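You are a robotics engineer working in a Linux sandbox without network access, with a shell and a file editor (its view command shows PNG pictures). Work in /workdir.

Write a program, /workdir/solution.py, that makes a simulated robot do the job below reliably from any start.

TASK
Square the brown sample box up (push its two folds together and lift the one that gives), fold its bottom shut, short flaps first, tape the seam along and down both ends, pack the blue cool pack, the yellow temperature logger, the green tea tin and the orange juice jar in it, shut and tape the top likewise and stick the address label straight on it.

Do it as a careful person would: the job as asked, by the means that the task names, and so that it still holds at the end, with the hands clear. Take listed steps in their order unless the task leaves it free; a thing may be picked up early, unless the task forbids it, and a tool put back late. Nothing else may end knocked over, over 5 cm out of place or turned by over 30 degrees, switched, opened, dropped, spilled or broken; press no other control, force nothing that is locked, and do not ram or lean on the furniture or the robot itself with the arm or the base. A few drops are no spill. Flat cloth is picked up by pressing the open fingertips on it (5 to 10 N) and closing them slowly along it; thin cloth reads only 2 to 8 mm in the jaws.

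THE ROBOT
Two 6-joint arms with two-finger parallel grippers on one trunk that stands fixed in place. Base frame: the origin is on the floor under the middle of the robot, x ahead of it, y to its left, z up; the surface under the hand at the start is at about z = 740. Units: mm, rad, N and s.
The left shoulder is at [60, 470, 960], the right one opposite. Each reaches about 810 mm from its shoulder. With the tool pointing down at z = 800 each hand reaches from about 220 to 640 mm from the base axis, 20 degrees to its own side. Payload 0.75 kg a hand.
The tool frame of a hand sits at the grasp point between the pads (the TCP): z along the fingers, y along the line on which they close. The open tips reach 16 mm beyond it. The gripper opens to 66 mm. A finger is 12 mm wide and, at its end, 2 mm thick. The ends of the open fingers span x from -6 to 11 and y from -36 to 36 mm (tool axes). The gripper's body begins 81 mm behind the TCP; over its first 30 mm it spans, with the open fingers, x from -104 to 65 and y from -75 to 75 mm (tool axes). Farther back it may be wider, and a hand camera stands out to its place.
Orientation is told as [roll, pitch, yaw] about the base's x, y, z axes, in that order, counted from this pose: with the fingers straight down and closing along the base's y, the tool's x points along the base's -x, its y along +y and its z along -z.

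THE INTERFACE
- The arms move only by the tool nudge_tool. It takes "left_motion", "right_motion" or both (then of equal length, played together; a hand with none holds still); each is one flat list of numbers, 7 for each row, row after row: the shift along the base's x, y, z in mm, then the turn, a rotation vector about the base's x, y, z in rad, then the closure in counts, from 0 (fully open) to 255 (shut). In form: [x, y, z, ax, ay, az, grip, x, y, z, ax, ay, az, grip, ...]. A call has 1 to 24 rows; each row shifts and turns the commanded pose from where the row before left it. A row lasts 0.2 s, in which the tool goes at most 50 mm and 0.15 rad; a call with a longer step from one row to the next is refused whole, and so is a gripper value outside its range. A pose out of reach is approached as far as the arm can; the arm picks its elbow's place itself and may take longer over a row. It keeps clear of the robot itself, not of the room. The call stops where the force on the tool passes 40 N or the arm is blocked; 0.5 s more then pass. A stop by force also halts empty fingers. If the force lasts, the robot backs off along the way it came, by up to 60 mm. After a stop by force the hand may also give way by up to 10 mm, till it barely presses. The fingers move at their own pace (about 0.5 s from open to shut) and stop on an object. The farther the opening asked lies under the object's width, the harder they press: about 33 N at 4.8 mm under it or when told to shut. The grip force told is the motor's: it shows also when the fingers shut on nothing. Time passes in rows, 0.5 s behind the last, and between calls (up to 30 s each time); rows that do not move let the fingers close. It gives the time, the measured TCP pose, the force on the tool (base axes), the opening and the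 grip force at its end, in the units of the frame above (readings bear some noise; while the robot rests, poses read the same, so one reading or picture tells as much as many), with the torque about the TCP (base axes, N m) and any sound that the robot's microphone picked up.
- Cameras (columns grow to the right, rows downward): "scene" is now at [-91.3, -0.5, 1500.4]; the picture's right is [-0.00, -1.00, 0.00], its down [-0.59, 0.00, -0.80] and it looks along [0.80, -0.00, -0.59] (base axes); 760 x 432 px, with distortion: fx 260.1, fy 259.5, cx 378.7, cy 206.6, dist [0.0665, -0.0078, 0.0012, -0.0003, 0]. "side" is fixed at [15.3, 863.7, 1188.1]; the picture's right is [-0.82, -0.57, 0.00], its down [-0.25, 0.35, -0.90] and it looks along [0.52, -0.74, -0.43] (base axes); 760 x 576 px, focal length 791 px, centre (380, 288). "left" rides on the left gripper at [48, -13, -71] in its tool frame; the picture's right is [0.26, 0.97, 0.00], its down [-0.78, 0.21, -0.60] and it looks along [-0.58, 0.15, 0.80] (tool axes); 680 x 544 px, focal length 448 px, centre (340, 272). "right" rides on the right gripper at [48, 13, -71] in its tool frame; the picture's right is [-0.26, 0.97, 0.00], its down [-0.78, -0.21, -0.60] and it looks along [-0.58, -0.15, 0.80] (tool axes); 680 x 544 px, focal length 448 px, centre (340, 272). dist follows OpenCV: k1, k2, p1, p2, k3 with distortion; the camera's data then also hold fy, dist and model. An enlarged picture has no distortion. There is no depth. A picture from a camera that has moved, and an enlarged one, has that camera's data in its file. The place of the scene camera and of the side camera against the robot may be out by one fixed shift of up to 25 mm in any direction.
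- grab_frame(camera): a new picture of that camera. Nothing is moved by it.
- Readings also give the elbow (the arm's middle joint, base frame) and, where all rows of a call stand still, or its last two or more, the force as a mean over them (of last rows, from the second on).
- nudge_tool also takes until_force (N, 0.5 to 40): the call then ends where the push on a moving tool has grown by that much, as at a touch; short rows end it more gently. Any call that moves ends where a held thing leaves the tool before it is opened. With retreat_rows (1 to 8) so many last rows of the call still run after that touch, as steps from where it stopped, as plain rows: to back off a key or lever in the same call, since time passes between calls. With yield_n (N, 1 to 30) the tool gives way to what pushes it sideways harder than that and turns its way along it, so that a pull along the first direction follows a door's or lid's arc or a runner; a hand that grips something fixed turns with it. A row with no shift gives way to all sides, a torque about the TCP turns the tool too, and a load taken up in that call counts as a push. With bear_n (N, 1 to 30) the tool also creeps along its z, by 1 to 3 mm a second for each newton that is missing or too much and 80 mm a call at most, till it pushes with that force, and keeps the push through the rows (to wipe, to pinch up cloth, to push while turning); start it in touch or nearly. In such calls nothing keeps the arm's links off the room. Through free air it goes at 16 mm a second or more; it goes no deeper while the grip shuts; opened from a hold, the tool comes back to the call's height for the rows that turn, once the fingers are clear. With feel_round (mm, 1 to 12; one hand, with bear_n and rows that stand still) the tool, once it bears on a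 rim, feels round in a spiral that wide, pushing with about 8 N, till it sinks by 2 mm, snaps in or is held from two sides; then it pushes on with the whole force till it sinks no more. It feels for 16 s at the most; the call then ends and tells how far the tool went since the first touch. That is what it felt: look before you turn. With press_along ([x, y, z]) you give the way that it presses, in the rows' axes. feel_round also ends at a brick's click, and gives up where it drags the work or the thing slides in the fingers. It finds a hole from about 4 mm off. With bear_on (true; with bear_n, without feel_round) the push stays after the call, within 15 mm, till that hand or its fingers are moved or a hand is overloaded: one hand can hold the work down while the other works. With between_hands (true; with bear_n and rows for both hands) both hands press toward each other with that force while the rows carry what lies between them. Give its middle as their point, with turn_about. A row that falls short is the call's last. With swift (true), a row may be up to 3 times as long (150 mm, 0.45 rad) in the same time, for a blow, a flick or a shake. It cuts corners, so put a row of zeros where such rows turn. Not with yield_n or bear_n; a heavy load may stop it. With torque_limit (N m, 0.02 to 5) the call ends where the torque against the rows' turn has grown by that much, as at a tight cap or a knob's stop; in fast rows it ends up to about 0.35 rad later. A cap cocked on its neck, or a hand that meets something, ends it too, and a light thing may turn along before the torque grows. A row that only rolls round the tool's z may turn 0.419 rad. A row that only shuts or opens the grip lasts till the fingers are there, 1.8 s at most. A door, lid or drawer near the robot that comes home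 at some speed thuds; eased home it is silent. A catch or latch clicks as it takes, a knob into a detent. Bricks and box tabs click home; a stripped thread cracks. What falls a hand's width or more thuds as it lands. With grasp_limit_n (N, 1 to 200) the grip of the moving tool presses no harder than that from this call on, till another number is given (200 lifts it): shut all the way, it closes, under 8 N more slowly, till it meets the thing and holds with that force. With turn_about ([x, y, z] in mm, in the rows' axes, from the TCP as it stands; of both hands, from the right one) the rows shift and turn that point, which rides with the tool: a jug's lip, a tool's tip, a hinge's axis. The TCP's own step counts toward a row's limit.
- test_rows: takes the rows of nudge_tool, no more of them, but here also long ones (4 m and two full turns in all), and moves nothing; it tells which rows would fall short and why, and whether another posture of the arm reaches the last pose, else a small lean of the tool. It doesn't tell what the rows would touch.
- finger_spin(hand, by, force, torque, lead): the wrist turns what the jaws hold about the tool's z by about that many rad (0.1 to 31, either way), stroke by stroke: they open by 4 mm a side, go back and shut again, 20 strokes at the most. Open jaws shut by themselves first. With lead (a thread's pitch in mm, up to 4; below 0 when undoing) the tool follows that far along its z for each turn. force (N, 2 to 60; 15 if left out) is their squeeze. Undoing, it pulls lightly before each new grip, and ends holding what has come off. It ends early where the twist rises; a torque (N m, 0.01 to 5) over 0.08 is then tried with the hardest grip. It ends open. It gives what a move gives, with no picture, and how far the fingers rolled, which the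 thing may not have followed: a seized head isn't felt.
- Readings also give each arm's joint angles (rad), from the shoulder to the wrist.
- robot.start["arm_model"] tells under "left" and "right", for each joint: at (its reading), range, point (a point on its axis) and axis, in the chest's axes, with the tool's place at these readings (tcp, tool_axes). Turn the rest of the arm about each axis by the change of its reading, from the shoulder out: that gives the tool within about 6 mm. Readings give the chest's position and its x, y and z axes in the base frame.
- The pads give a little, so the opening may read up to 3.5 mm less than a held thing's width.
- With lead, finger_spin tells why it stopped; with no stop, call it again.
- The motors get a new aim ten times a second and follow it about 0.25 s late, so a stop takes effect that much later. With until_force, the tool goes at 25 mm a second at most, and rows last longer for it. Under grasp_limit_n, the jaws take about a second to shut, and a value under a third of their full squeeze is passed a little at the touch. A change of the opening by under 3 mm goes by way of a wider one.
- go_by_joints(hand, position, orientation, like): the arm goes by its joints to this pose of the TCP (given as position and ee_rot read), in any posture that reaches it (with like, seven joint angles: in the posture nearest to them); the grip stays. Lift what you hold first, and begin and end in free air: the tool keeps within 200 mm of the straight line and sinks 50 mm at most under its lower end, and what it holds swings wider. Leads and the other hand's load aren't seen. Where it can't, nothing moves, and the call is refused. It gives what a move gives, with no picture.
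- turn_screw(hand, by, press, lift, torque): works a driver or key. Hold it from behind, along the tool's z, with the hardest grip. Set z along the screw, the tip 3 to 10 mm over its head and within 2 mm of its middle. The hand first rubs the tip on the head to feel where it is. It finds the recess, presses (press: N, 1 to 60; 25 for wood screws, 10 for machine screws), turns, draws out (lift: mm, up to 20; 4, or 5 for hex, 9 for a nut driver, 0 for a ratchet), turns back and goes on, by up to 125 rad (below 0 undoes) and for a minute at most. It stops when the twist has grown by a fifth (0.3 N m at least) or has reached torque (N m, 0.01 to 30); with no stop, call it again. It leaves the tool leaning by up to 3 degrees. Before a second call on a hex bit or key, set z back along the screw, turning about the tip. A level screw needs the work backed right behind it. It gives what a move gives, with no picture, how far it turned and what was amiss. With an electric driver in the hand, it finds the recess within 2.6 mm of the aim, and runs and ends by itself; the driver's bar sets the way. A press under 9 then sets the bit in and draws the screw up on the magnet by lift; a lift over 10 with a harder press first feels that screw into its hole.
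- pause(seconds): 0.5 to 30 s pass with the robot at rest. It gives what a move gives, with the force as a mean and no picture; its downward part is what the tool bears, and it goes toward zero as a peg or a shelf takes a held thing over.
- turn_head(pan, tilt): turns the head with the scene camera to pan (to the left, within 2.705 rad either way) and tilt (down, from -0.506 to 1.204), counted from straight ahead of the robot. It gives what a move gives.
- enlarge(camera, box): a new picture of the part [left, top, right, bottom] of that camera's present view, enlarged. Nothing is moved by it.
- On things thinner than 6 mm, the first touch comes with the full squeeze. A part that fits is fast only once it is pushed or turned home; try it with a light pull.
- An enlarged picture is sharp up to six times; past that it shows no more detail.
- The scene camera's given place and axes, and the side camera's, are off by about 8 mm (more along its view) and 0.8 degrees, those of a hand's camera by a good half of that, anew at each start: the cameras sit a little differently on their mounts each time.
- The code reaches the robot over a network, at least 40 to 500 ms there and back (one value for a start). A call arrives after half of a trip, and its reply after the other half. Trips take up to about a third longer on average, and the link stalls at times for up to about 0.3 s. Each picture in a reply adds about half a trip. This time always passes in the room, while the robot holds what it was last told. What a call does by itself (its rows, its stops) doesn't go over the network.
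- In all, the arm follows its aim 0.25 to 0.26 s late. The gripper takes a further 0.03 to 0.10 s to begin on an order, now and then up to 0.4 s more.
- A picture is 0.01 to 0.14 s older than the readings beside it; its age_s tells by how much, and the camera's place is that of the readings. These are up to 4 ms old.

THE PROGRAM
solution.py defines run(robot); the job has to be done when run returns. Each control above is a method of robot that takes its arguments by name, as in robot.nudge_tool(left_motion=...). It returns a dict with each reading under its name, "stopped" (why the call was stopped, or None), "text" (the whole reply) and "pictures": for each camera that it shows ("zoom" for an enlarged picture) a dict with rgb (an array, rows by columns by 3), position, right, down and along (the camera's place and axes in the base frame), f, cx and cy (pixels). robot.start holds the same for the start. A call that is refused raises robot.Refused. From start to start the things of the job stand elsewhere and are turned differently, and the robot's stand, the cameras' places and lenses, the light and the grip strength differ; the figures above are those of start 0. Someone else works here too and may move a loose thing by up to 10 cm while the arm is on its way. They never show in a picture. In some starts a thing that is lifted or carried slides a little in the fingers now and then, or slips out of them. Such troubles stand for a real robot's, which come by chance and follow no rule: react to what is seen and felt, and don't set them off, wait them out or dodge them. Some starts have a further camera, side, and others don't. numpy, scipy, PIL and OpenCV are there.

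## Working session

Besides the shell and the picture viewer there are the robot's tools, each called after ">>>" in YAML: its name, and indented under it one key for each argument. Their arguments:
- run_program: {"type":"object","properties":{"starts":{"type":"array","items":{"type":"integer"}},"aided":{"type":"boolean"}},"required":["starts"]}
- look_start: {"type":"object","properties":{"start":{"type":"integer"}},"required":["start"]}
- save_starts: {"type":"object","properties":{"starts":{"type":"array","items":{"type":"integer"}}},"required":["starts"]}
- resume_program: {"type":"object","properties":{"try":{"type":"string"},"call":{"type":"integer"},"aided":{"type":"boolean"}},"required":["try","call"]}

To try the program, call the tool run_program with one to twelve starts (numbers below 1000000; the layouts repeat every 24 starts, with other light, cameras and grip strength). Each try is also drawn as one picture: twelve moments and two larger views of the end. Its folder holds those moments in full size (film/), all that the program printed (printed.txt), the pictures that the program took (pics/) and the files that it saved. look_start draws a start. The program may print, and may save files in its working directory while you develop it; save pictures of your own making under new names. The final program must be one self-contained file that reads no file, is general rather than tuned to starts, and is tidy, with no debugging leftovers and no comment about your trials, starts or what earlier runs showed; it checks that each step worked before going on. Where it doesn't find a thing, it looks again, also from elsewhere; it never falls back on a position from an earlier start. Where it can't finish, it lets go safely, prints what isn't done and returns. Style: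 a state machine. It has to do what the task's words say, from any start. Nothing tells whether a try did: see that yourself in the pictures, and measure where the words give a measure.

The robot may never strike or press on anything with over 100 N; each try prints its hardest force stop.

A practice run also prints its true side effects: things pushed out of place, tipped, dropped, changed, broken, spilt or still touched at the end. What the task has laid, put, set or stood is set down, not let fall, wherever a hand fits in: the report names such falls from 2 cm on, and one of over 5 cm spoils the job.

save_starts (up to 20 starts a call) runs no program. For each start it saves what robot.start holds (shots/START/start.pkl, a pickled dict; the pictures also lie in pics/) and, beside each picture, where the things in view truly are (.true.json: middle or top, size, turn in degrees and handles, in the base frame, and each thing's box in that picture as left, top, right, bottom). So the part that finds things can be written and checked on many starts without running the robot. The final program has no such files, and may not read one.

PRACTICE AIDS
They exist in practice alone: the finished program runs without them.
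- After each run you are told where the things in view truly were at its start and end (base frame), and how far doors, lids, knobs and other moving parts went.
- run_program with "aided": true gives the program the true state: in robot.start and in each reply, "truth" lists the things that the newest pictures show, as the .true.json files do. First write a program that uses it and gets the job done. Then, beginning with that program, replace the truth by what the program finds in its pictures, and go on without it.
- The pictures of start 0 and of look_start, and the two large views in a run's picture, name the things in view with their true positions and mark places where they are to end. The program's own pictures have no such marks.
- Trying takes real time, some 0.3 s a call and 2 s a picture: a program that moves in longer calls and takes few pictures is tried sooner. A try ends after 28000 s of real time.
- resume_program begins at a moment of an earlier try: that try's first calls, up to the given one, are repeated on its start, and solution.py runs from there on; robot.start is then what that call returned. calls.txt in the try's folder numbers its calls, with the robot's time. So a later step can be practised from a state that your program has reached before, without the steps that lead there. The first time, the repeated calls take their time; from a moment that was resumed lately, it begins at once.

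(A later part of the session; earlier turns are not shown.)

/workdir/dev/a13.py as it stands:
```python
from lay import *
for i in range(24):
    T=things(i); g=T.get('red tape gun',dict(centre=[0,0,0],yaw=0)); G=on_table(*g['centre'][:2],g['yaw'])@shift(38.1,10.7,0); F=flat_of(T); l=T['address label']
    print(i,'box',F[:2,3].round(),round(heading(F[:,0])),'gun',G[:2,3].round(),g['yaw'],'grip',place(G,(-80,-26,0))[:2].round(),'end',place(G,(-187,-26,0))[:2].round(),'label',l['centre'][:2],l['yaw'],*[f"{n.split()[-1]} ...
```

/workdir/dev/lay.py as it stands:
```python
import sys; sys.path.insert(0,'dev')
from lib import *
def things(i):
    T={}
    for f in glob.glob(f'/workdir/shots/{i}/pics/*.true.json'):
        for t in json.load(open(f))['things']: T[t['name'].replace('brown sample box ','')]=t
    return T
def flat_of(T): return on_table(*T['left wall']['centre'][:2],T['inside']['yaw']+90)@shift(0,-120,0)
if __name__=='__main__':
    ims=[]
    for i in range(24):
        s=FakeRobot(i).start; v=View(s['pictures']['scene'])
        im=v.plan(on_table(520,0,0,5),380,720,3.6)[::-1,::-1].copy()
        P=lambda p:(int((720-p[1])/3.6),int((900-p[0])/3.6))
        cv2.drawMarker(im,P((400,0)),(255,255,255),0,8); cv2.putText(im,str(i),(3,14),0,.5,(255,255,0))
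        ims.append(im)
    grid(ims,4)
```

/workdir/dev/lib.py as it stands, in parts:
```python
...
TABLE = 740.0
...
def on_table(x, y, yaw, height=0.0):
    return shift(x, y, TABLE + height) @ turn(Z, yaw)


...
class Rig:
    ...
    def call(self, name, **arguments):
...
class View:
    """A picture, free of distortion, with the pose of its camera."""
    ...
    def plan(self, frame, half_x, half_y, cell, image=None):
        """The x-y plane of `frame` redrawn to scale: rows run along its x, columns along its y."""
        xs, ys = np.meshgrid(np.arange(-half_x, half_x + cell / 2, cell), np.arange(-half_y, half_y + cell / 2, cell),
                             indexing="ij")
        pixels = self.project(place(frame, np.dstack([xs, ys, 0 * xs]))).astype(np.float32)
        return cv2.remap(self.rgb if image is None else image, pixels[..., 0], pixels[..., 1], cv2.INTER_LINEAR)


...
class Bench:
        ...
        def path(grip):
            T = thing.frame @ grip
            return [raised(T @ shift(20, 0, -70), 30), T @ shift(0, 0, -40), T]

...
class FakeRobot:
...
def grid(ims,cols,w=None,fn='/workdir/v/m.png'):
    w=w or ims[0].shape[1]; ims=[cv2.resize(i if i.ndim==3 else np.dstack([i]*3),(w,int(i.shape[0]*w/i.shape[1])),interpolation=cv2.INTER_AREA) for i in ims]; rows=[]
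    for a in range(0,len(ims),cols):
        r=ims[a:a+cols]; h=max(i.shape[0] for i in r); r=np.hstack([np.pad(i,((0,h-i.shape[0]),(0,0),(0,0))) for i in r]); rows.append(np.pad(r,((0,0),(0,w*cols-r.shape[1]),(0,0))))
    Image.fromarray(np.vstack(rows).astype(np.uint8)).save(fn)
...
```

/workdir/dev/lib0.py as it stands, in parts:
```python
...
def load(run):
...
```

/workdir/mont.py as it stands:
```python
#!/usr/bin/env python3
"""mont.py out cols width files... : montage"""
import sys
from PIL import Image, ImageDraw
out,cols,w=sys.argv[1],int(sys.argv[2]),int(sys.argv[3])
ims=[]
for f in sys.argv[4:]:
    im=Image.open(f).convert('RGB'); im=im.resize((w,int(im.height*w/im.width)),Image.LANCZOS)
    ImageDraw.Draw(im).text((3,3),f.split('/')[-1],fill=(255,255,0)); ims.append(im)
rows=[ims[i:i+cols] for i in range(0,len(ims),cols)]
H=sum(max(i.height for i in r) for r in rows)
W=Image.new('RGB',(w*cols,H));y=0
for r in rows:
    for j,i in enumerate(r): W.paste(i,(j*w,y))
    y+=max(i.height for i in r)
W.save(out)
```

View /workdir/v/m.png

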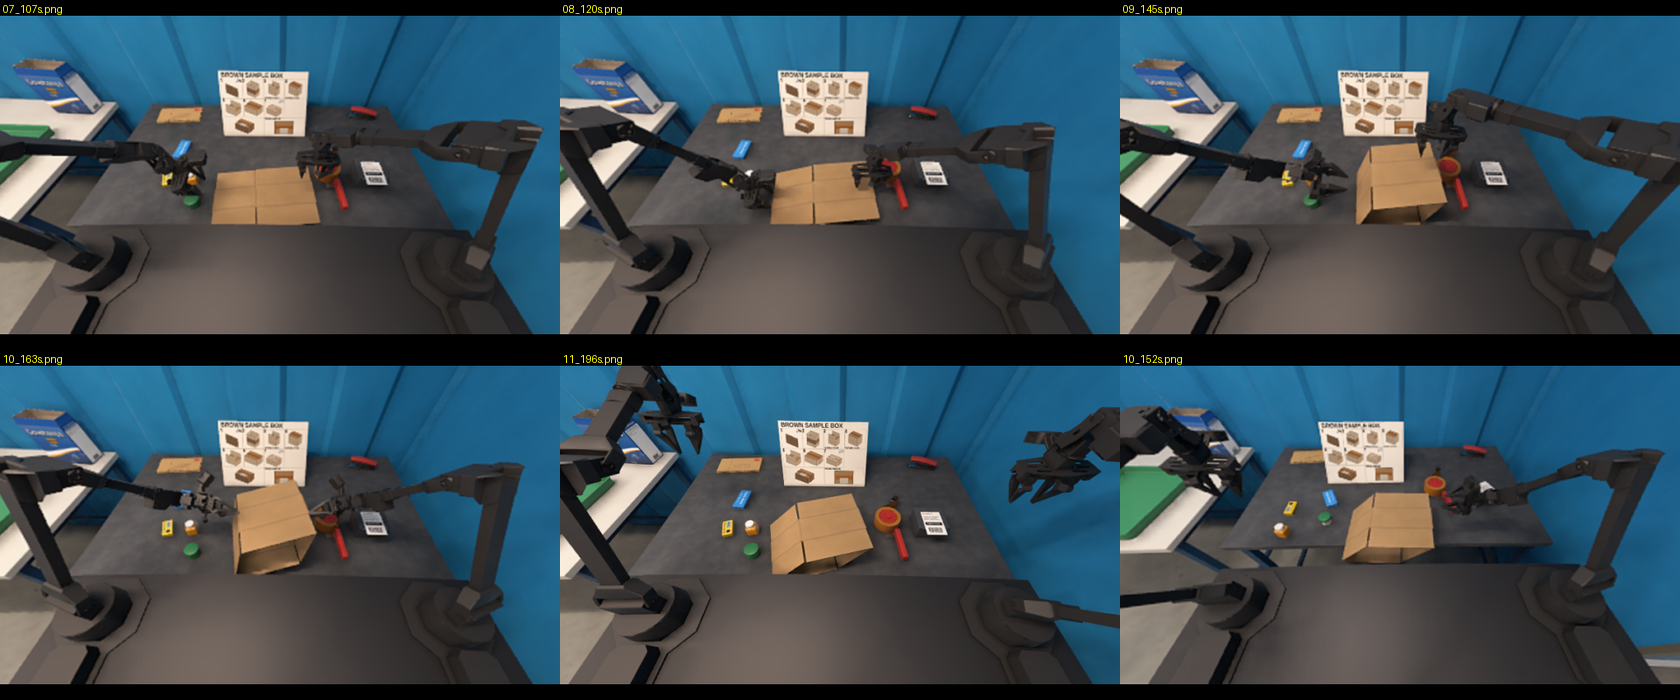

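```bash
cd /workdir && ./lg 040_0 66 90 b | cut -c1-230; ./lg 040_9 66 90 b | cut -c1-230; ls runs/040_start0/views runs/040_start9/views | tail -30; grep -n "" runs/034_start3/notes.txt | sed -n 1,30p | cut -c1-220
```

```text
66 107 l tip [ 1.  97.2  3.9] off [ 1.4  2.3 -2.1] r[ 0.2 -0.1 -0.1] F[-2.2  6.5 -0.1] w66 q4 0.84 | r tip [  -2.  -219.4  139.1] off [-2.3 -1.4 -1.9] r[-0.2 -0.1  0.1] F[-2.5 -5.6 -1.1] w66 q4 1.20
67 110 l tip [ 0.4 12.1  5.9] off [ 0.9  2.9 -1.9] r[ 0.2 -0.  -0.2] F[-5.6  4.3  1. ] w66 q4 1.02 | r tip [  -2.9 -190.6  172.3] off [-2.5  2.4  2.9] r[ 0.2 -0.2  0.3] F[-7.7 -8.5  4.1] w66 q4 1.35
68 114 l tip [  1.9 189.5 164.6] off [ 2.   0.2 -3.3] r[ 0.3  0.5 -0.3] F[-0.8 -0.7 -3.2] w66 q4 1.45 | r tip [  -3.2 -190.1  170.6] off [-2.7  3.   1.2] r[0.1 0.  0.2] F[-5.2 -5.2  3.1] w66 q4 1.35
69 117 l tip [  2.5 189.9 165.8] off [ 2.6  0.5 -2.1] r[ 0.3  0.3 -0.2] F[ 2.1 -0.5 -3.8] w66 q4 1.45 | r tip [  -4.1 -107.   125.6] off [-4.5 -2.1 -9.4] r[-0.9  0.4  0.4] F[-0.7 -0.5  2.8] w66 q4 1.14
70 121 l tip [  2.9 190.  167. ] off [ 3.1  0.5 -0.8] r[ 0.3  0.2 -0.3] F[ 1.6 -0.2 -3.2] w66 q4 1.46 | r tip [  -1.9 -248.6  233. ] off [-1.8  1.   3.3] r[0.4 0.1 0.1] F[8.3 8.4 1.3] w66 q4 1.41
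74 123 l tip [ 11.2 286.  167.9] off [3.2 0.6 0.1] r[ 0.3  0.  -0.2] F[ 2.6 -0.3 -2.3] w66 q4 1.46 | r tip [  -3.  -153.   233.1] off [-2.1  0.6  3.4] r[0.3 0.1 0.1] F[7.2 6.8 0.8] w66 q4 1.41
75 125 l tip [ -8.3 125.1 138.4] off [ 3.8 -0.1 -0.7] r[ 0.4 -0.  -0.2] F[ 7.3 -1.9 -2.4] w52 q4 1.18 | r tip [  -3.2 -153.3  233.4] off [-2.4  0.3  3.7] r[0.3 0.1 0.1] F[6.4 6.  0.3] w66 q4 1.41
76 128 l tip [ -8.7 124.7 138.9] off [ 3.3 -0.4 -0.3] r[ 0.3 -0.  -0.2] F[ 3.2 -0.4 -1.6] w52 q4 1.18 | r tip [ 188.8 -231.2  261.4] off [-1.7  0.8  2.3] r[-0.1  0.   0.1] F[ 6.   5.4 -1.5] w52 q4 0.23
78 132 l tip [ -8.9 124.5 139.3] off [ 3.  -0.6  0.1] r[ 0.3 -0.1 -0.1] F[ 3.7 -0.6 -2.3] w52 q4 1.18 | r tip [ -12.5 -203.9  141.3] off [-0.7 -1.   2.2] r[-0.1 -0.2 -0. ] F[ 1.9 -0.4  3.5] w52 q4 -0.84
80 134 l tip [-12.3 100.9  75.7] off [-0.4 -0.3 -0.5] r[-0.1 -0.   0.1] F[-5.   1.5  3.5] w52 q4 1.12 | r tip [ -12.9 -191.1   75.2] off [-1.1 -0.8 -1. ] r[-0.1  0.2  0.4] F[-4.5 -2.8  3.2] w52 q4 -0.84
81 135 l tip [-11.9  81.7  76. ] off [ 0.5  2.4 -0.1] r[0.  0.2 0. ] F[-4.   3.6  3.5] w52 q4 1.10 | r tip [ -12.1 -170.2   72.8] off [-0.4 -2.  -3.3] r[-0.3  0.2 -0. ] F[-4.2 -5.7  2.7] w52 q4 -0.80
82 136 l tip [-13.8  73.5  76.9] off [-2.7 -5.3  0.8] r[-0.2  0.2 -0.2] F[-2.5  2.4  2.3] w52 q4 1.09 | r tip [ -13.4 -164.    74.3] off [-0.7  4.4 -1.9] r[-0.   0.2  0. ] F[-4.8 -4.5  1.1] w52 q4 -0.79
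83 138 l tip [-15.2  72.6 167.2] off [-4.3 -6.   1. ] r[ 0.   0.1 -0.9] F[ 0.7  0.7 -3.6] w52 q4 1.16 | r tip [ -11.7 -162.5  166.1] off [ 1.2  5.6 -0.1] r[ 0.3 -0.2  0. ] F[-0.8 -1.5 -4.8] w52 q4 -0.75
84 140 l tip [-44.1  66.4 174.3] off [-3.2 -5.1  2.5] r[-0.4 -0.4 -0.5] F[2.5 0.4 2.7] w52 q4 1.36 | r tip [ -30.6 -170.1  179.1] off [-1.   5.  -0.1] r[-0.1 -0.1  0.3] F[-6.3 -3.2  0.3] w52 q4 -1.07
85 141 l tip [-72.   60.4 178.6] off [-3. -4. -1.] r[-0.4 -0.2 -0.5] F[ 5.3  0.  -2. ] w52 q4 1.45 | r tip [ -43.8 -176.6  185.6] off [-1.2  4.5 -1.4] r[-0.2 -0.2  0.4] F[1.  1.3 1. ] w52 q4 -1.28
86 143 l tip [-97.9  53.7 189.1] off [-3.6 -3.5  0.8] r[-0.2 -0.1 -0.6] F[ 5.4  0.6 -4.9] w52 q4 1.41 | r tip [ -58.  -181.8  187.3] off [-2.9  5.  -1. ] r[-0.4 -0.2  0.6] F[ 1.9 -0.6  1.3] w52 q4 -1.38
87 144 l tip [-98.   54.1 151.1] off [-3.6 -3.1  2.8] r[-0.7 -0.3 -0.4] F[-3.8  1.3  5.1] w52 q4 1.45 | r tip [ -57.4 -183.2  147.3] off [-2.5  3.5 -1. ] r[-0.3  0.   0.5] F[-3.9 -4.5  2.3] w52 q4 -1.41
88 145 l tip [-96.8  55.3 149.6] off [-2.2 -2.2  1.3] r[-0.8 -0.4 -0.2] F[ 0.7 -1.2  3.6] w52 q4 1.45 | r tip [ -54.2 -183.   146.4] off [ 0.6  3.2 -1.9] r[-0.2 -0.4  0.2] F[-1.5 -0.9  1.5] w52 q4 -1.42
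89 147 l tip [ -2.4 163.7 209.4] off [-2.4 -0.   1.1] r[-0.  -0.1 -0.1] F[ 4.2 -0.4 -4.5] w52 q4 1.46 | r tip [   1.4 -162.2  208.4] off [1.4 1.5 0.1] r[-0.1 -0.1  0. ] F[ 5.1  2.2 -4.9] w52 q4 -1.44
66 99 l tip [ 1.9 95.4  7. ] off [2.  0.6 1. ] r[ 0.  -0.   0.4] F[-4.5  9.1  0.2] w66 q4 0.49 | r tip [   1.  -217.4  140.6] off [ 1.   0.2 -0.4] r[-0.1  0.   0. ] F[-0.2 -2.4 -1. ] w66 q4 0.93
67 102 l tip [ 2.6 10.5  7. ] off [ 2.6  1.3 -0.9] r[0.  0.  0.4] F[2.2 1.6 0.4] w66 q4 0.68 | r tip [   0.7 -190.2  171.7] off [0.8 2.2 2.3] r[ 0.3 -0.2 -0.2] F[-4.5 -4.7  7.8] w66 q4 1.03
68 106 l tip [  2.1 188.2 170. ] off [ 2.  -0.9  2.1] r[-0.3 -0.   0.2] F[ 5.7 -2.2 -3.9] w66 q4 0.97 | r tip [   0.4 -189.5  169.5] off [0.5 3.  0. ] r[ 0.1  0.1 -0.2] F[-3.6 -3.5  2.6] w66 q4 1.03
69 109 l tip [  1.6 188.5 170. ] off [ 1.5 -0.6  2.1] r[-0.3  0.   0.2] F[ 4.7 -1.7 -2.4] w66 q4 0.97 | r tip [  -0.9 -105.4  129.8] off [-1.  -1.2 -5.2] r[-0.6  0.1  0.3] F[1.2 0.9 4. ] w66 q4 0.76
70 113 l tip [  1.2 188.9 170.2] off [ 1.2 -0.2  2.3] r[-0.3  0.   0.2] F[ 3.6 -1.4 -2.8] w66 q4 0.97 | r tip [  -0.1 -248.5  231.1] off [-0.   0.8  1.3] r[0.2 0.  0.1] F[ 0.1  1.4 -4.2] w66 q4 1.20
72 114 l tip [  6.5 277.  170.3] off [ 1.1 -0.   2.4] r[-0.3  0.   0.2] F[ 4.1 -0.6 -3.7] w66 q4 0.97 | r tip [  -0.7 -160.6  231.4] off [0.5 0.6 1.7] r[ 0.2 -0.1  0.1] F[ 1.3  1.1 -3.6] w66 q4 1.20
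73 116 l tip [-11.  122.  138.3] off [ 0.9 -0.5  0.3] r[-0.1 -0.5 -0. ] F[-4.   4.   2.2] w52 q4 0.76 | r tip [  -0.5 -160.1  232.1] off [0.7 1.1 2.4] r[ 0.3 -0.1  0.1] F[ 1.6  1.3 -3. ] w66 q4 1.20
74 118 l tip [-10.8 120.9 138.9] off [ 1.2 -1.6  0.9] r[-0.1 -0.6 -0. ] F[-3.4  3.1  3.1] w52 q4 0.76 | r tip [ 201.5 -292.5  251.2] off [ 0.3  0.4 -0.4] r[0.2 0.4 0.1] F[0.2 1.5 2.3] w52 q4 0.22
76 122 l tip [-10.2 120.4 138.9] off [ 1.8 -2.1  0.9] r[-0.2 -0.7 -0.1] F[-2.5  2.8  2.3] w52 q4 0.76 | r tip [ -12.3 -205.7  137.3] off [-0.3 -0.7 -0.7] r[ 0.1 -0.3  0.1] F[ 1.2 -0.8  4.2] w52 q4 -1.15
78 124 l tip [-11.1  97.3  75.9] off [ 0.9 -1.3  1.5] r[-0.4  0.2  0.1] F[-3.7  4.3  2.6] w52 q4 0.81 | r tip [ -13.5 -193.4   72.9] off [-1.5 -0.4 -1.5] r[-0.1  0.1 -0.1] F[ 0.4 -1.2  3.8] w52 q4 -1.06
79 125 l tip [-10.3  78.1  75.5] off [1.8 1.5 1.1] r[-0.1  0.1  0. ] F[-3.6  6.3  3.8] w52 q4 0.78 | r tip [ -11.8 -171.4   73.1] off [ 0.2 -0.5 -1.3] r[-0.4  0.6  0.1] F[-3.5 -1.8  2.5] w52 q4 -1.03
80 126 l tip [-12.2  72.5  77.5] off [-0.5 -4.   3.1] r[-0.3 -0.1 -0.3] F[-2.2  5.2  3. ] w52 q4 0.77 | r tip [ -12.2 -168.7   73.7] off [-0.   2.2 -0.7] r[-0.3  0.5  0.1] F[-3.3 -3.1  2.1] w52 q4 -1.03
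81 128 l tip [-13.7  70.2 165. ] off [-2.2 -6.2  0.6] r[-0.3 -0.  -0.6] F[-0.6  1.1 -3.9] w52 q4 0.74 | r tip [ -10.6 -168.4  166.2] off [1.6 2.4 1.8] r[-0.1  0.2  0.1] F[-0.9 -1.  -5.8] w52 q4 -1.04
82 130 l tip [ -8.3 104.7 178.6] off [-1.2 -4.4  5.8] r[-0.8 -0.8 -0.6] F[-4.9  4.3  3.5] w52 q4 1.09 | r tip [  -3.7 -135.8  176.6] off [-1.3  2.5  0.7] r[-0.  -0.3  0.7] F[-5.9 -4.1  0.9] w52 q4 -1.29
83 131 l tip [ -1.  139.6 185.6] off [-0.6 -2.2  4.3] r[-0.5 -0.7 -0.3] F[2.  3.  4.6] w52 q4 1.31 | r tip [  10.5 -104.1  185.6] off [-0.1  1.2  1.3] r[-0.1 -0.1  0.5] F[-6.1 -6.   2.9] w52 q4 -1.43
84 133 l tip [  7.3 172.  190.1] off [-1.3 -2.6  1.8] r[ 0.3 -0.  -0.4] F[ 5.7 -1.9 -4.5] w52 q4 1.36 | r tip [ 23.6 -68.7 189.5] off [-0.9  3.6  1.2] r[ 0.2 -0.1  0.4] F[-4.1 -4.1  2.8] w52 q4 -1.45
85 134 l tip [ 11.6 176.8 159.7] off [ 3.3  1.9 11.4] r[-1.1 -0.6  0.5] F[-5.5 13.3 10.8] w51 q4 1.41 | r tip [ 26.5 -73.3 151.6] off [ 1.7 -1.1  3.3] r[ 0.2 -0.4  0.1] F[ -5.  -12.8   4.6] w52 q4 -1.47
86 136 l tip [ 12.5 177.1 152.8] off [4.2 2.2 4.5] r[-0.7 -0.3  0.4] F[-2.6  4.1  4.2] w52 q4 1.41 | r tip [ 27.2 -72.8 150.2] off [ 2.4 -0.7  1.9] r[ 0.2 -0.3 -0. ] F[-2.4 -3.8  1.9] w52 q4 -1.47
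87 138 l tip [ -0.2 163.5 208.4] off [-0.2 -0.2  0.1] r[ 0.4 -0.4 -0.2] F[ 5.2 -1.1 -5.3] w52 q4 1.41 | r tip [   1.5 -162.6  209.8] off [1.5 1.1 1.5] r[-0.1 -0.1  0.1] F[ 5.5  1.3 -5.2] w52 q4 -1.50
90 142 l tip [-75.8 499.8 315.9] off [ 0.2 -0.2  1.9] r[-0.  -0.3  0.1] F[ 0.4 -1.  -3.3] w52 q4 1.57 | r tip [   1.1 -162.9  210.1] off [1.1 0.8 1.8] r[-0.1 -0.1  0.1] F[ 4.6  1.6 -4.4] w52 q4 -1.50
0042_left.pkl
0042_left.png
0044_head.pkl
0044_head.png
0045_head.pkl
0045_head.png
0047_head.pkl
0047_head.png
0049_head.pkl
0049_head.png
0055_head.pkl
0055_head.png
0058_head.pkl
0058_head.png
0071_head.pkl
0071_head.png
0077_head.pkl
0077_head.png
0088_head.pkl
0088_head.png
0089_head.pkl
0089_head.png
0094_head.pkl
0094_head.png
0096_left.pkl
0096_left.png
0098_left.pkl
0098_left.png
0100_left.pkl
0100_left.png
1:== survey lying call 0 t 0 cpu 1
2:gauge [-3.2  3.8  0.   0.   0.   0.1]
3:== make_room lying call 46 t 83 cpu 10
4:  47 see box q 0.97 moved 0.9 [411.5 173.3] 0.0 [2. 0. 0. 0. 0.] br[-4.7 85.9 -0.1] le[  2.3 120.9  -0.1] lw=2
5:== square_up lying call 48 t 85 cpu 10
6:  50 see box q 0.96 moved 0.5 [411.5 172.9] -0.1 [2. 0. 0. 0. 0.] br[-4.7 86.3 -0.1] ba[  5.3 -83.7  -0.4] le[  2.3 121.3   0. ] bw=178 lw=2
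7:    57 press l 20N off [ 6.2 -1.6  5.3] F [-5.9 23.1  1.3] r 20N off [5.9 1.7 9.1] F [ -6.5 -25.1   1.5]
8:  67 see box q 0.62 moved inf [410.6 -18.8] 0.5 [81.5  0.   0.   0.   0. ] br[-85.8  -5.5   1. ] ba[ 87.2 -12.5   1. ] le[  1.2 112.5  -0. ] ri[   1.2 -130.5    1. ] bw=92 lw=88 rw=88
9:== stand_up lying call 68 t 128 cpu 11
10:  70 see box q 0.68 moved 0.2 [410.7 -18.7] 0.6 [81.6  0.   0.   0.   0. ] br[-85.8  -5.6   1. ] ba[ 87.2 -12.6   1.1] le[  1.2 112.4  -0. ] ri[   1.2 -130.6    1.2] bw=92 lw=88 rw=88
11:    75 press l 6N off [-1.2  2.7  1.6] F [-4.1 11.   2.8] r 6N off [ 2.3 -1.4 -0.5] F [ -4.6 -11.2   3.4]
12:    81 press l 0N off [-3.7  1.9  2.1] F [-0.8 -0.5  2.6] r 0N off [-1.9  1.7 -0.8] F [-2.4 -0.3 -0.1]
13:  83 see box q 0.83 moved 7.3 [367.5  22.3] 1.8 [83.  0.  0.  0.  0.] br[-85.5   9.4  -1.3] le[  1.9 121.9  -1.3] ri[   0.7 -122.2   -1.3] lw=83 rw=83
14:== fold_short_flaps bottom call 84 t 155 cpu 11
15:  85 see box q 0.85 moved 0.0 [367.5  22.3] 1.8 [82.9  0.   0.   0.   0. ] br[-85.5   9.5  -1.3] le[  1.9 122.   -1.3] ri[   0.7 -122.1   -1.3] lw=83 rw=83
16:  87 see box q 0.82 moved 0.3 [367.5  22.2] 1.9 [82.8  0.   0.   0.   0. ] br[-85.4   9.8  -1.3] ba[ 87.  -10.7  -1.3] le[  2.2 122.   -1.3] ri[   0.4 -122.    -1.3] bw=97 lw=83 rw=83
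17:== fold_long_flaps bottom call 91 t 171 cpu 12
18:  92 see box q 0.89 moved 10.8 [365.6  23.2] 2.0 [89.6  0.   0.  88.  88. ] br[-87.9  -0.1  -1.3] ba[86.2 -0.9 -1.3] le[  0.2 121.   -1.3] ri[  -0.8 -122.1   -1.3] bw=90 lbf=85 lw=90 rbf=85 rw=90
19:  97 see box q 0.79 moved 0.1 [365.5  23.4] 2.0 [89.6  0.   0.  88.  88. ] br[-87.8  -0.3  -1.3] ba[86.2 -1.  -1.3] le[  0.2 120.9  -1.3] ri[  -0.8 -122.2   -1.3] bw=90 lbf=85 lw=90 rbf=85 rw=90
20:    100 press l 6N off [ 2.1  3.  -0.4] F [-1.2 12.   3.2] r 6N off [ 2.6 -5.1 -2.7] F [ -2.7 -16.9   0. ]
21:    106 press l 0N off [-3.3 -0.6 -3.5] F [-3.2  1.5  1.3] r 0N off [ 3.8 -2.1  2. ] F [-0.9 -2.   2.1]
22:  108 see box q 0.63 moved 16.8 [362.3   6.3] 59.8 [87.5  0.   0.  88.  88. ] br[-84.7   2.1  -1.3] ba[88.3 -4.6 -1.3] le[  2.6 120.2  -1.3] ri[   1.5 -123.6   -1.3] bw=92 lbf=85 lw=88 rbf=85 rw=88
23:  110 see box q 0.68 moved 1.2 [362.4   6.3] 59.5 [88.4  0.   0.  88.  88. ] br[-84.7   1.7  -1.3] ba[88.3 -4.  -1.3] le[  1.9 120.3  -1.3] ri[   2.1 -123.5   -1.3] bw=92 ftf=1 lbf=85 lw=88 rbf=85 rw=88
24:    113 press l 7N off [-0.6 -2.4 -1.5] F [ 2.5 -1.  17.2] r 7N off [ 2.5  0.9 -1.9] F [ 4.2  1.4 13.1]
25:== hold_shut bottom call 115 t 216 cpu 13
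26:  121 see box q 0.80 moved 3.8 [365.3   8.1] 58.6 [88.8 50.6 42.5 88.  88. ] br[-89.   -0.   -1.3] ba[84.9 -2.4 -1.3] le[  0.2 120.4  -1.3] bbf=47 bw=90 fbf=46 ftf=2 lbf=87 lw=90 rbf=87
27:    124 press l 14N off [ 1.6 -2.2 -2.1] F [-0.6  2.5 24.8]
28:  125 see box q 0.83 moved 3.2 [365.4   9.3] 57.1 [90. 90. 90. 90. 90.] br[-89.2  -2.4  -1.3] ba[84.7 -0.3 -1.3] le[ -3.1 120.3  -1.3] ri[  -0.8 -123.8   -1.3] bbf=90 bw=90 fbf=90 ftf=1 lbf=90 lw=90 rbf=90 rw=90
29:== take_gun bottom call 126 t 243 cpu 13
30:  127 see tape gun q 0.87 moved 0.5 [ 377.2 -249.1] 4.9  no truth
```

```bash
cd /workdir && cat > tw <<'E'
#!/usr/bin/env python3
# tw run_start first last [names..] : truth per call
import sys,pickle,glob
r=glob.glob('/workdir/runs/'+sys.argv[1].replace('_','_start'))[0]
for n,name,k,rep,pics in pickle.load(open(r+'/log.pkl','rb')):
    if int(sys.argv[2])<=n<=int(sys.argv[3]):
        T={t['name'].replace('brown sample box ',''):t for t in rep.get('truth',[])}
        s=' '.join(f"{''.join(w[0] for w in a.split())}={t['now']:.0f}" for a,t in sorted(T.items()) if 'now' in t and abs(t['now'])>.5)
        for w in sys.argv[4:] or ['sample box']:
            for a,t in T.items():
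                if a.endswith(w): s+=f" | {w[-4:]} {[round(x) for x in t['centre']]} yaw {t['yaw']:.0f} tilt {t['tilt']}"
        print(n,name[:5],'%.0f'%rep.get('time_s',0),s,rep.get('heard') or '')
E
chmod +x tw; ./tw 034_3 57 70; ./tw 040_9 62 88; grep -n -A14 "def astride_corner" runs/034_start3/solution.py; grep -n -B3 -A8 "astride_corner(frame, a" runs/034_start3/solution.py | tail -22
```

```text
57 nudge 100 bw=177 lw=3 |  box [418, 168, 743] yaw -90 tilt 0 
58 nudge 103 bw=174 lw=6 |  box [419, 168, 743] yaw -90 tilt 0 
59 nudge 106 bw=164 lw=16 |  box [418, 163, 743] yaw -90 tilt 0 
60 nudge 109 bw=123 lw=57 |  box [417, 97, 744] yaw -90 tilt 1 
61 nudge 112 bw=84 lw=96 |  box [416, 56, 746] yaw -89 tilt 2 
62 nudge 117 bw=86 lw=94 |  box [416, 56, 742] yaw -89 tilt 0 
63 nudge 120 bw=45 lw=135 |  box [415, 16, 742] yaw -91 tilt 0 
64 nudge 125 bw=92 lw=88 |  box [413, -41, 742] yaw -90 tilt 0 
65 enlar 0 bw=92 lw=88 rw=88 |  box [413, -41, 742] yaw -90 tilt 0 
66 enlar 0 bw=92 lw=88 rw=88 |  box [413, -41, 742] yaw -90 tilt 0 
67 enlar 0 bw=92 lw=88 rw=88 |  box [413, -41, 742] yaw -90 tilt 0 
68 pause 128 bw=92 lw=88 rw=88 |  box [413, -41, 742] yaw -90 tilt 0 
69 nudge 133 bw=92 lw=88 rw=88 |  box [413, -41, 742] yaw -90 tilt 0 
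70 enlar 0 bw=92 lw=88 rw=88 |  box [413, -41, 742] yaw -90 tilt 0 
62 nudge 88 bw=178 lw=2 |  box [361, 13, 742] yaw -93 tilt 0 
63 nudge 90 bw=178 lw=2 |  box [361, 14, 743] yaw -93 tilt 0 
64 nudge 94 bw=167 lw=12 |  box [362, 13, 743] yaw -92 tilt 0 
65 nudge 97 bw=150 lw=30 |  box [362, 12, 743] yaw -93 tilt 0 
66 nudge 99 bw=124 lw=56 |  box [358, -17, 745] yaw -92 tilt 2 
67 nudge 102 bw=83 lw=97 |  box [354, -99, 747] yaw -92 tilt 2 
68 nudge 106 bw=86 lw=94 |  box [354, -98, 742] yaw -92 tilt 0 
69 nudge 109 bw=50 lw=130 |  box [354, -95, 742] yaw -92 tilt 0 
70 nudge 113 bw=119 lw=61 |  box [357, -74, 742] yaw -92 tilt 0 
71 enlar 0 bw=119 lw=61 rw=61 |  box [357, -74, 742] yaw -92 tilt 0 
72 pause 114 bw=119 lw=61 rw=61 |  box [357, -74, 742] yaw -92 tilt 0 
73 nudge 116 bw=119 lw=61 rw=61 |  box [357, -74, 742] yaw -92 tilt 0 
74 nudge 118 bw=119 lw=61 |  box [357, -74, 742] yaw -92 tilt 0 
75 go_by 120 bw=119 lw=61 |  box [357, -74, 742] yaw -92 tilt 0 
76 nudge 122 bw=124 lw=56 rw=56 |  box [357, -61, 742] yaw -93 tilt 0 
77 enlar 0 bw=124 lw=56 rw=56 |  box [357, -61, 742] yaw -93 tilt 0 
78 nudge 124 bw=127 lw=53 rw=53 |  box [356, -48, 742] yaw -93 tilt 0 
79 nudge 125 bw=130 lw=50 rw=50 |  box [356, -52, 746] yaw -94 tilt 2 
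80 nudge 126 bw=132 lw=48 rw=48 |  box [354, -57, 750] yaw -94 tilt 4 
81 nudge 128 bw=117 lw=63 rw=63 |  box [357, -58, 758] yaw -94 tilt 8 
82 nudge 130 bw=114 lw=66 rw=66 |  box [366, -43, 766] yaw -92 tilt 12 
83 nudge 131 bw=106 lw=74 rw=74 |  box [380, -42, 773] yaw -86 tilt 15 
84 nudge 133 bw=106 lw=74 rw=74 |  box [387, -10, 774] yaw -81 tilt 16 
85 nudge 134 bw=100 lw=80 rw=80 |  box [388, -3, 756] yaw -81 tilt 6 
86 nudge 136 bw=99 lw=81 rw=81 |  box [389, -4, 755] yaw -81 tilt 6 
87 nudge 138 bw=118 lw=62 rw=62 |  box [386, 10, 742] yaw -83 tilt 0 
88 enlar 0 bw=119 lw=61 rw=61 |  box [386, 10, 742] yaw -83 tilt 0 
1039:def astride_corner(frame, angle, back=0.0):
1040-    """The open right hand astride the upper corner of the lying box."""
1041-    depth = (33 * cos(angle / 2) - 3.7) / sin(angle / 2) - back
1042-    along = vec(0, cos(angle / 2), -sin(angle / 2))
1043-    return tips(frame, vec(0, -SLIDE - LENGTH / 2 - WIDTH * cos(angle), 3.7 + WIDTH * sin(angle)) + depth * along, along, Y)
1044-
1045-
1046-def on_end(sign, height, roll, lean):
1047-    """Fingertips on an end wall, in the box's axes. At no roll they stand side by side and a lean points them down."""
1048-    return tips(shift(0, sign * END, height) @ turn(Y, roll), (0, 0, 0), (0, -sign * cos(lean), -sin(lean)), sign * X)
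1049-
1050-
1051-def standing_up(box, sign, station):
1052-    """This and the next two give a list of the box's poses on its way, each with a hand's hold on it."""
1053-    lifted, upright = raised(box.centre, 90), raised(station, HALF_TUBE - 1)
1041-    depth = (33 * cos(angle / 2) - 3.7) / sin(angle / 2) - back
1042-    along = vec(0, cos(angle / 2), -sin(angle / 2))
1043-    return tips(frame, vec(0, -SLIDE - LENGTH / 2 - WIDTH * cos(angle), 3.7 + WIDTH * sin(angle)) + depth * along, along, Y)
1044-
1045-
1046-def on_end(sign, height, roll, lean):
1047-    """Fingertips on an end wall, in the box's axes. At no roll they stand side by side and a lean points them down."""
--
1411-        left.push, right.push = np.zeros(3), -2 * Z
1412-        rig.move({left: [pose(along * out + Z * up) @ left.goal for out, up in ((25, 25), (100, 100), (180, 160))],
1413-                  right: astride_corner(frame, 92)}, speed=80)
1414:        rig.move({right: [astride_corner(frame, angle) for angle in range(95, 135, 4)]}, speed=60)
1415-        right.push = np.zeros(3)
1416:        rig.move({right: [astride_corner(frame, angle, (131 - angle) * 0.4) for angle in range(127, 84, -4)]
1417-                  + [pose(50 * Z - 60 * along) @ astride_corner(frame, 85, 20)]}, speed=60)
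1418-        box.frame, box.shape, box.play = frame @ shift(0, -SLIDE - 40, 0), vec(80, 0, 0, 0, 0), vec(20, 0, 0, 0, 0)
1419-        self.see(box)
1420-        return "stand_up"
1421-
1422-    def stand_up(self):
1423-        self.carry(standing_up, self.station(0))
1424-        self.box.stage, self.box.shape, self.box.play = "bottom", vec(88, 0, 0, 0, 0), vec(10, 0, 0, 0, 0)
```

```bash
cd /workdir && python3 mont.py v/m.png 3 560 runs/040_start0/film/00* runs/040_start0/film/11* start0/pics/000_side.png runs/040_start9/film/00* runs/040_start9/film/11* runs/040_start0/views/0045_head.png; python3 dev/a13.py | head -30
```

```text
0 box [474.  55.] -10 gun [38. 11.] 0 grip [-42. -15.] end [-149.  -15.] label [561.0, -421.0] -66.0 pack 582,355 logger 520,529 tin 444,345 jar 375,510
1 box [328.  59.] 23 gun [ 476. -193.] 8.0 grip [ 401. -230.] end [ 295. -245.] label [440.0, -403.0] -92.0 pack 476,340 logger 332,525 tin 317,358 jar 442,497
2 box [480. -61.] -4 gun [38. 11.] 0 grip [-42. -15.] end [-149.  -15.] label [394.0, -546.0] -81.0 pack 388,288 logger 515,210 tin 422,435 jar 593,337
3 box [415.  85.] 0 gun [ 461. -219.] 5.0 grip [ 384. -252.] end [ 277. -261.] label [410.0, -390.0] -90.0 pack 585,454 logger 416,466 tin 301,328 jar 407,358
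4 box [476.  10.] -6 gun [ 485. -285.] 10.0 grip [ 410. -324.] end [ 305. -343.] label [562.0, -473.0] -97.0 pack 628,291 logger 437,331 tin 387,452 jar 355,304
5 box [431.  46.] -17 gun [ 582. -277.] -6.0 grip [ 500. -295.] end [ 393. -284.] label [485.0, -493.0] -71.0 pack 643,384 logger 482,451 tin 386,446 jar 402,351
6 box [471. -36.] 8 gun [ 560. -339.] 15.0 grip [ 489. -385.] end [ 386. -412.] label [420.0, -567.0] -94.0 pack 454,355 logger 681,257 tin 332,302 jar 561,248
7 box [424. -24.] 7 gun [ 445. -293.] 2.0 grip [ 366. -322.] end [ 259. -325.] label [384.0, -498.0] -83.0 pack 502,464 logger 430,342 tin 346,442 jar 470,251
8 box [494.  27.] 3 gun [38. 11.] 0 grip [-42. -15.] end [-149.  -15.] label [407.0, -496.0] -55.0 pack 638,383 logger 373,544 tin 300,356 jar 521,368
9 box [375. -68.] -4 gun [38. 11.] 0 grip [-42. -15.] end [-149.  -15.] label [454.0, -576.0] -57.0 pack 487,307 logger 428,439 tin 298,250 jar 451,192
10 box [420. -48.] 14 gun [ 524. -341.] -6.0 grip [ 442. -359.] end [ 335. -348.] label [436.0, -540.0] -90.0 pack 594,260 logger 446,345 tin 291,262 jar 383,221
11 box [515.  85.] 0 gun [38. 11.] 0 grip [-42. -15.] end [-149.  -15.] label [510.0, -390.0] -90.0 pack 514,537 logger 685,375 tin 347,464 jar 407,548
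12 box [414. -28.] 5 gun [38. 11.] 0 grip [-42. -15.] end [-149.  -15.] label [489.0, -531.0] -97.0 pack 559,400 logger 384,381 tin 322,268 jar 424,273
13 box [415.  15.] 7 gun [ 618. -267.] 2.0 grip [ 539. -296.] end [ 432. -299.] label [490.0, -492.0] -58.0 pack 604,320 logger 480,380 tin 401,324 jar 445,502
14 box [396. 145.] 32 gun [ 512. -139.] 8.0 grip [ 437. -176.] end [ 331. -191.] label [345.0, -342.0] -118.0 pack 540,480 logger 440,443 tin 314,599 jar 339,448
15 box [449.  50.] 11 gun [ 586. -192.] -5.0 grip [ 504. -211.] end [ 397. -201.] label [397.0, -409.0] -114.0 pack 486,399 logger 694,358 tin 391,453 jar 503,520
16 box [394.  96.] -1 gun [ 527. -220.] 19.0 grip [ 459. -271.] end [ 358. -306.] label [554.0, -466.0] -73.0 pack 480,355 logger 657,423 tin 463,456 jar 363,521
17 box [441.  -9.] -6 gun [ 467. -279.] 10.0 grip [ 392. -318.] end [ 287. -337.] label [499.0, -524.0] -94.0 pack 580,315 logger 391,275 tin 413,361 jar 476,282
18 box [405.  -4.] 31 gun [ 507. -326.] -1.0 grip [ 427. -351.] end [ 320. -349.] label [366.0, -494.0] -111.0 pack 463,279 logger 319,331 tin 432,402 jar 596,369
19 box [482. 117.] -3 gun [ 450. -194.] -8.0 grip [ 367. -208.] end [ 261. -193.] label [373.0, -418.0] -63.0 pack 469,426 logger 431,553 tin 322,418 jar 327,545
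20 box [415. -65.] 0 gun [38. 11.] 0 grip [-42. -15.] end [-149.  -15.] label [410.0, -540.0] -90.0 pack 495,310 logger 399,330 tin 407,213 jar 250,317
21 box [436. -31.] -24 gun [38. 11.] 0 grip [-42. -15.] end [-149.  -15.] label [519.0, -567.0] -83.0 pack 642,286 logger 323,392 tin 502,277 jar 401,258
22 box [372.  36.] 14 gun [ 504. -224.] 21.0 grip [ 438. -277.] end [ 338. -316.] label [454.0, -512.0] -70.0 pack 614,90 logger 424,436 tin 374,322 jar 296,336
23 box [414.  24.] 20 gun [ 480. -286.] -1.0 grip [ 400. -311.] end [ 293. -309.] label [448.0, -493.0] -92.0 pack 559,427 logger 646,229 tin 308,325 jar 316,433
```

View /workdir/v/m.png

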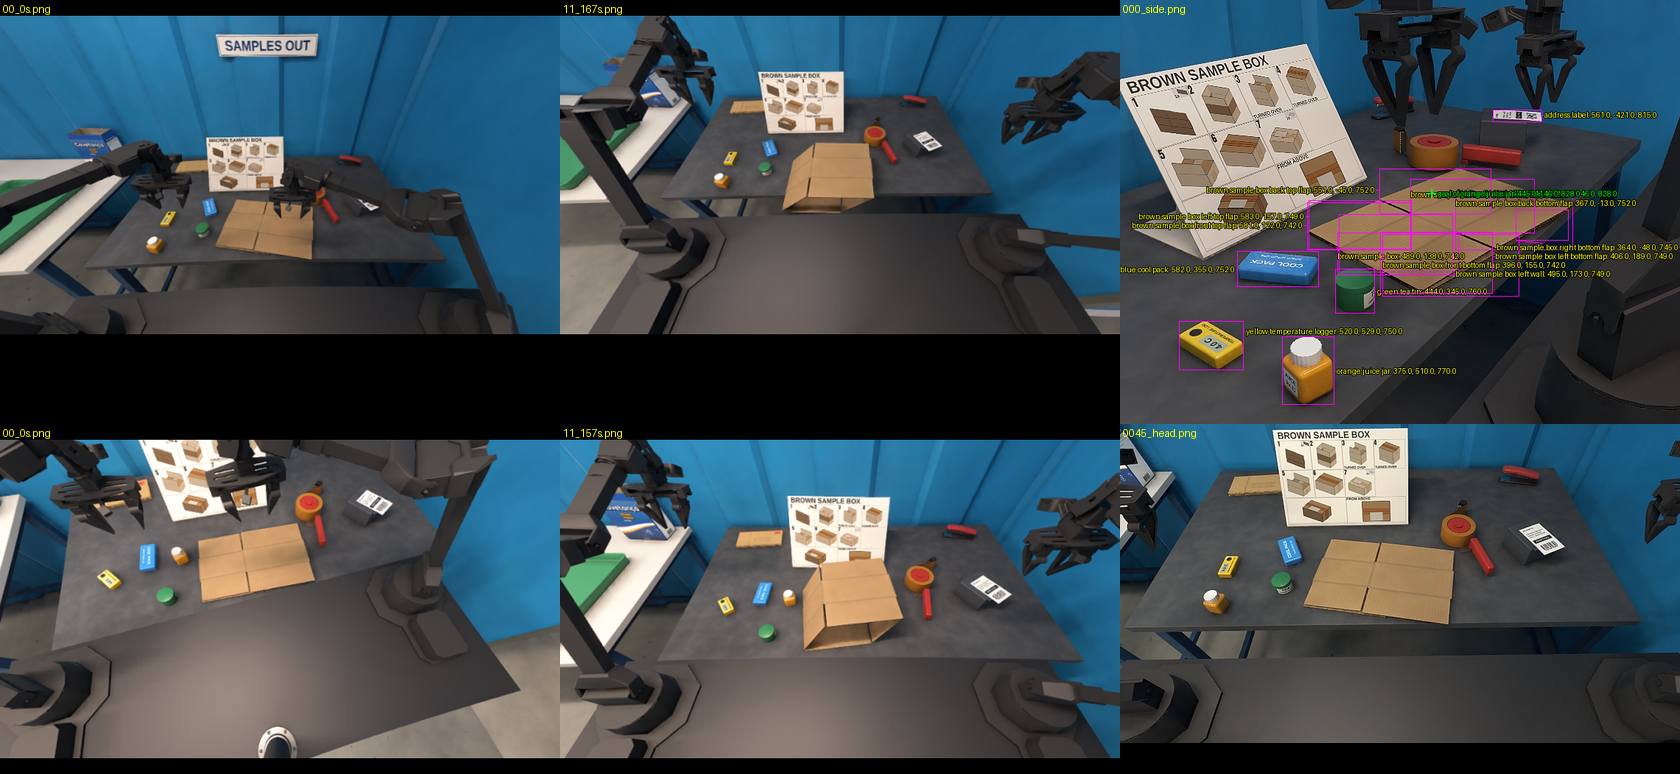

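```bash
cd /workdir
cat dev/off.py | head -60; python3 - <<'E'
import json,glob
s=set()
for f in glob.glob('/workdir/shots/*/pics/*.true.json'):
    d=json.load(open(f)); d=d if isinstance(d,list) else d.get('things',d)
    s|={t['name'] for t in d}
print(s)
E
```

```text
# ---- offline helpers
import pickle,glob,os,sys,json
from PIL import Image
np.set_printoptions(precision=1, suppress=True, linewidth=200)
def loadview(f):
    f=f[:-4]; v=View.__new__(View); v.__dict__.update(pickle.load(open(f+'.pkl','rb'))); v.rgb=np.array(Image.open(f+'.png').convert('RGB')); v.file=f; v.masks={}; v.shaded=np.zeros(v.rgb.shape[:2],bool); v.hidden=np.unpackbits(v.hid).reshape(-1)[:v.shaded.size].reshape(v.shaded.shape)>0 if hasattr(v,'hid') else v.shaded; return v
def views(run,pat='*'): return [loadview(f) for f in sorted(glob.glob(f'/workdir/runs/{run}/views/{pat}.png'))]
class FakeRobot:
    def __init__(s,i=3): s.start=pickle.load(open(f'/workdir/shots/{i}/start.pkl','rb'))
def grid(ims,cols,w=None,fn='/workdir/v/m.png'):
    w=w or ims[0].shape[1]; ims=[cv2.resize(i if i.ndim==3 else np.dstack([i]*3),(w,int(i.shape[0]*w/i.shape[1])),interpolation=cv2.INTER_AREA) for i in ims]; rows=[]
    for a in range(0,len(ims),cols):
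        r=ims[a:a+cols]; h=max(i.shape[0] for i in r); r=np.hstack([np.pad(i,((0,h-i.shape[0]),(0,0),(0,0))) for i in r]); rows.append(np.pad(r,((0,0),(0,w*cols-r.shape[1]),(0,0))))
    Image.fromarray(np.vstack(rows).astype(np.uint8)).save(fn)
def overlay(v,t,frame=None,shape=None,crop=True,reach=2.5):
    frame=t.frame if frame is None else frame; parts=[place(frame,p) for p in t.parts(t.shape if shape is None else shape)]; o=Outline(v,t.colours,parts,reach); P=np.vstack(parts); px=v.project(P)
    lo=np.clip(px.min(0)-25,0,np.array(v.rgb.shape[1::-1])-40).astype(int) if crop else np.zeros(2,int); hi=np.clip(px.max(0)+25,lo+40,v.rgb.shape[1::-1]).astype(int) if crop else np.array(v.rgb.shape[1::-1])
    k=520/(hi-lo).max(); im=v.rgb.copy(); m=v.hidden|v.shaded; im[m]=im[m]*.6+(0,0,70); im=cv2.resize(im[lo[1]:hi[1],lo[0]:hi[0]],None,fx=k,fy=k,interpolation=cv2.INTER_CUBIC); Q=lambda p:np.int32(np.clip((p-lo+.5)*k,-5000,5000))
    for p in parts: cv2.polylines(im,[cv2.convexHull(Q(v.project(p)))],True,(0,255,255),1)
    for p in o.found[o.good]: cv2.circle(im,tuple(Q(p).tolist()),2,(255,0,255),-1)
    return np.pad(im,((0,0),(0,max(0,520-im.shape[1])),(0,0)))
def allthings(): return {t.name:t for t in [Box(),tape_gun(),Label(),*goods()]}
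def loadfits(run):
    r='/workdir/runs/'+run.replace('_','_start'); out=[]
    for f in pickle.load(open(r+'/fits.pkl','rb')):
        f['run']=r; out.append(f)
    return out
def openfit(f):
    t=allthings()[f['name']]; t.shape,t.play=f['shape'].copy(),f['play'].copy()
    if f['stage']: t.stage=f['stage']
    vs=[loadview(f"{f['run']}/views/{tag}.pkl") for tag in f['views']]
    for v,s in zip(vs,f['shaded']): v.shaded=np.unpackbits(s)[:v.hidden.size].reshape(v.hidden.shape)>0
    return t,vs
{'blue cool pack', 'brown sample box left wall', 'label feeder', 'brown sample box front bottom flap', 'brown sample box front top flap', 'brown sample box back bottom flap', 'brown sample box left top flap', 'brown sample box', 'orange juice jar', 'brown sample box right bottom flap', 'brown sample box left bottom flap', 'green tea tin', 'address label', 'brown sample box back top flap', 'red tape gun', 'brown sample box inside', 'brown sample box back wall', 'yellow temperature logger'}
```

```bash
cd /workdir && cat > dev/a22.py <<'E'
import sys; sys.path.insert(0,'/workdir/dev')
from lib import *
ims=[]
for i in range(24):
    s=FakeRobot(i).start; p=s['pictures']['scene']; v=View(p)
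    im=v.plan(on_table(500,0,0),400,800,5.)[::-1,::-1].copy()
    im=np.uint8(255*(im/255)**.6)
    for x in (200,300,400,600,700): im[int((900-x)/5),::6]=(255,255,0)
    cv2.putText(im,str(i),(2,14),0,.5,(255,0,0),1); ims.append(im)
grid(ims,5,321)
E
python3 dev/a22.py
```

```text
(no output)
```

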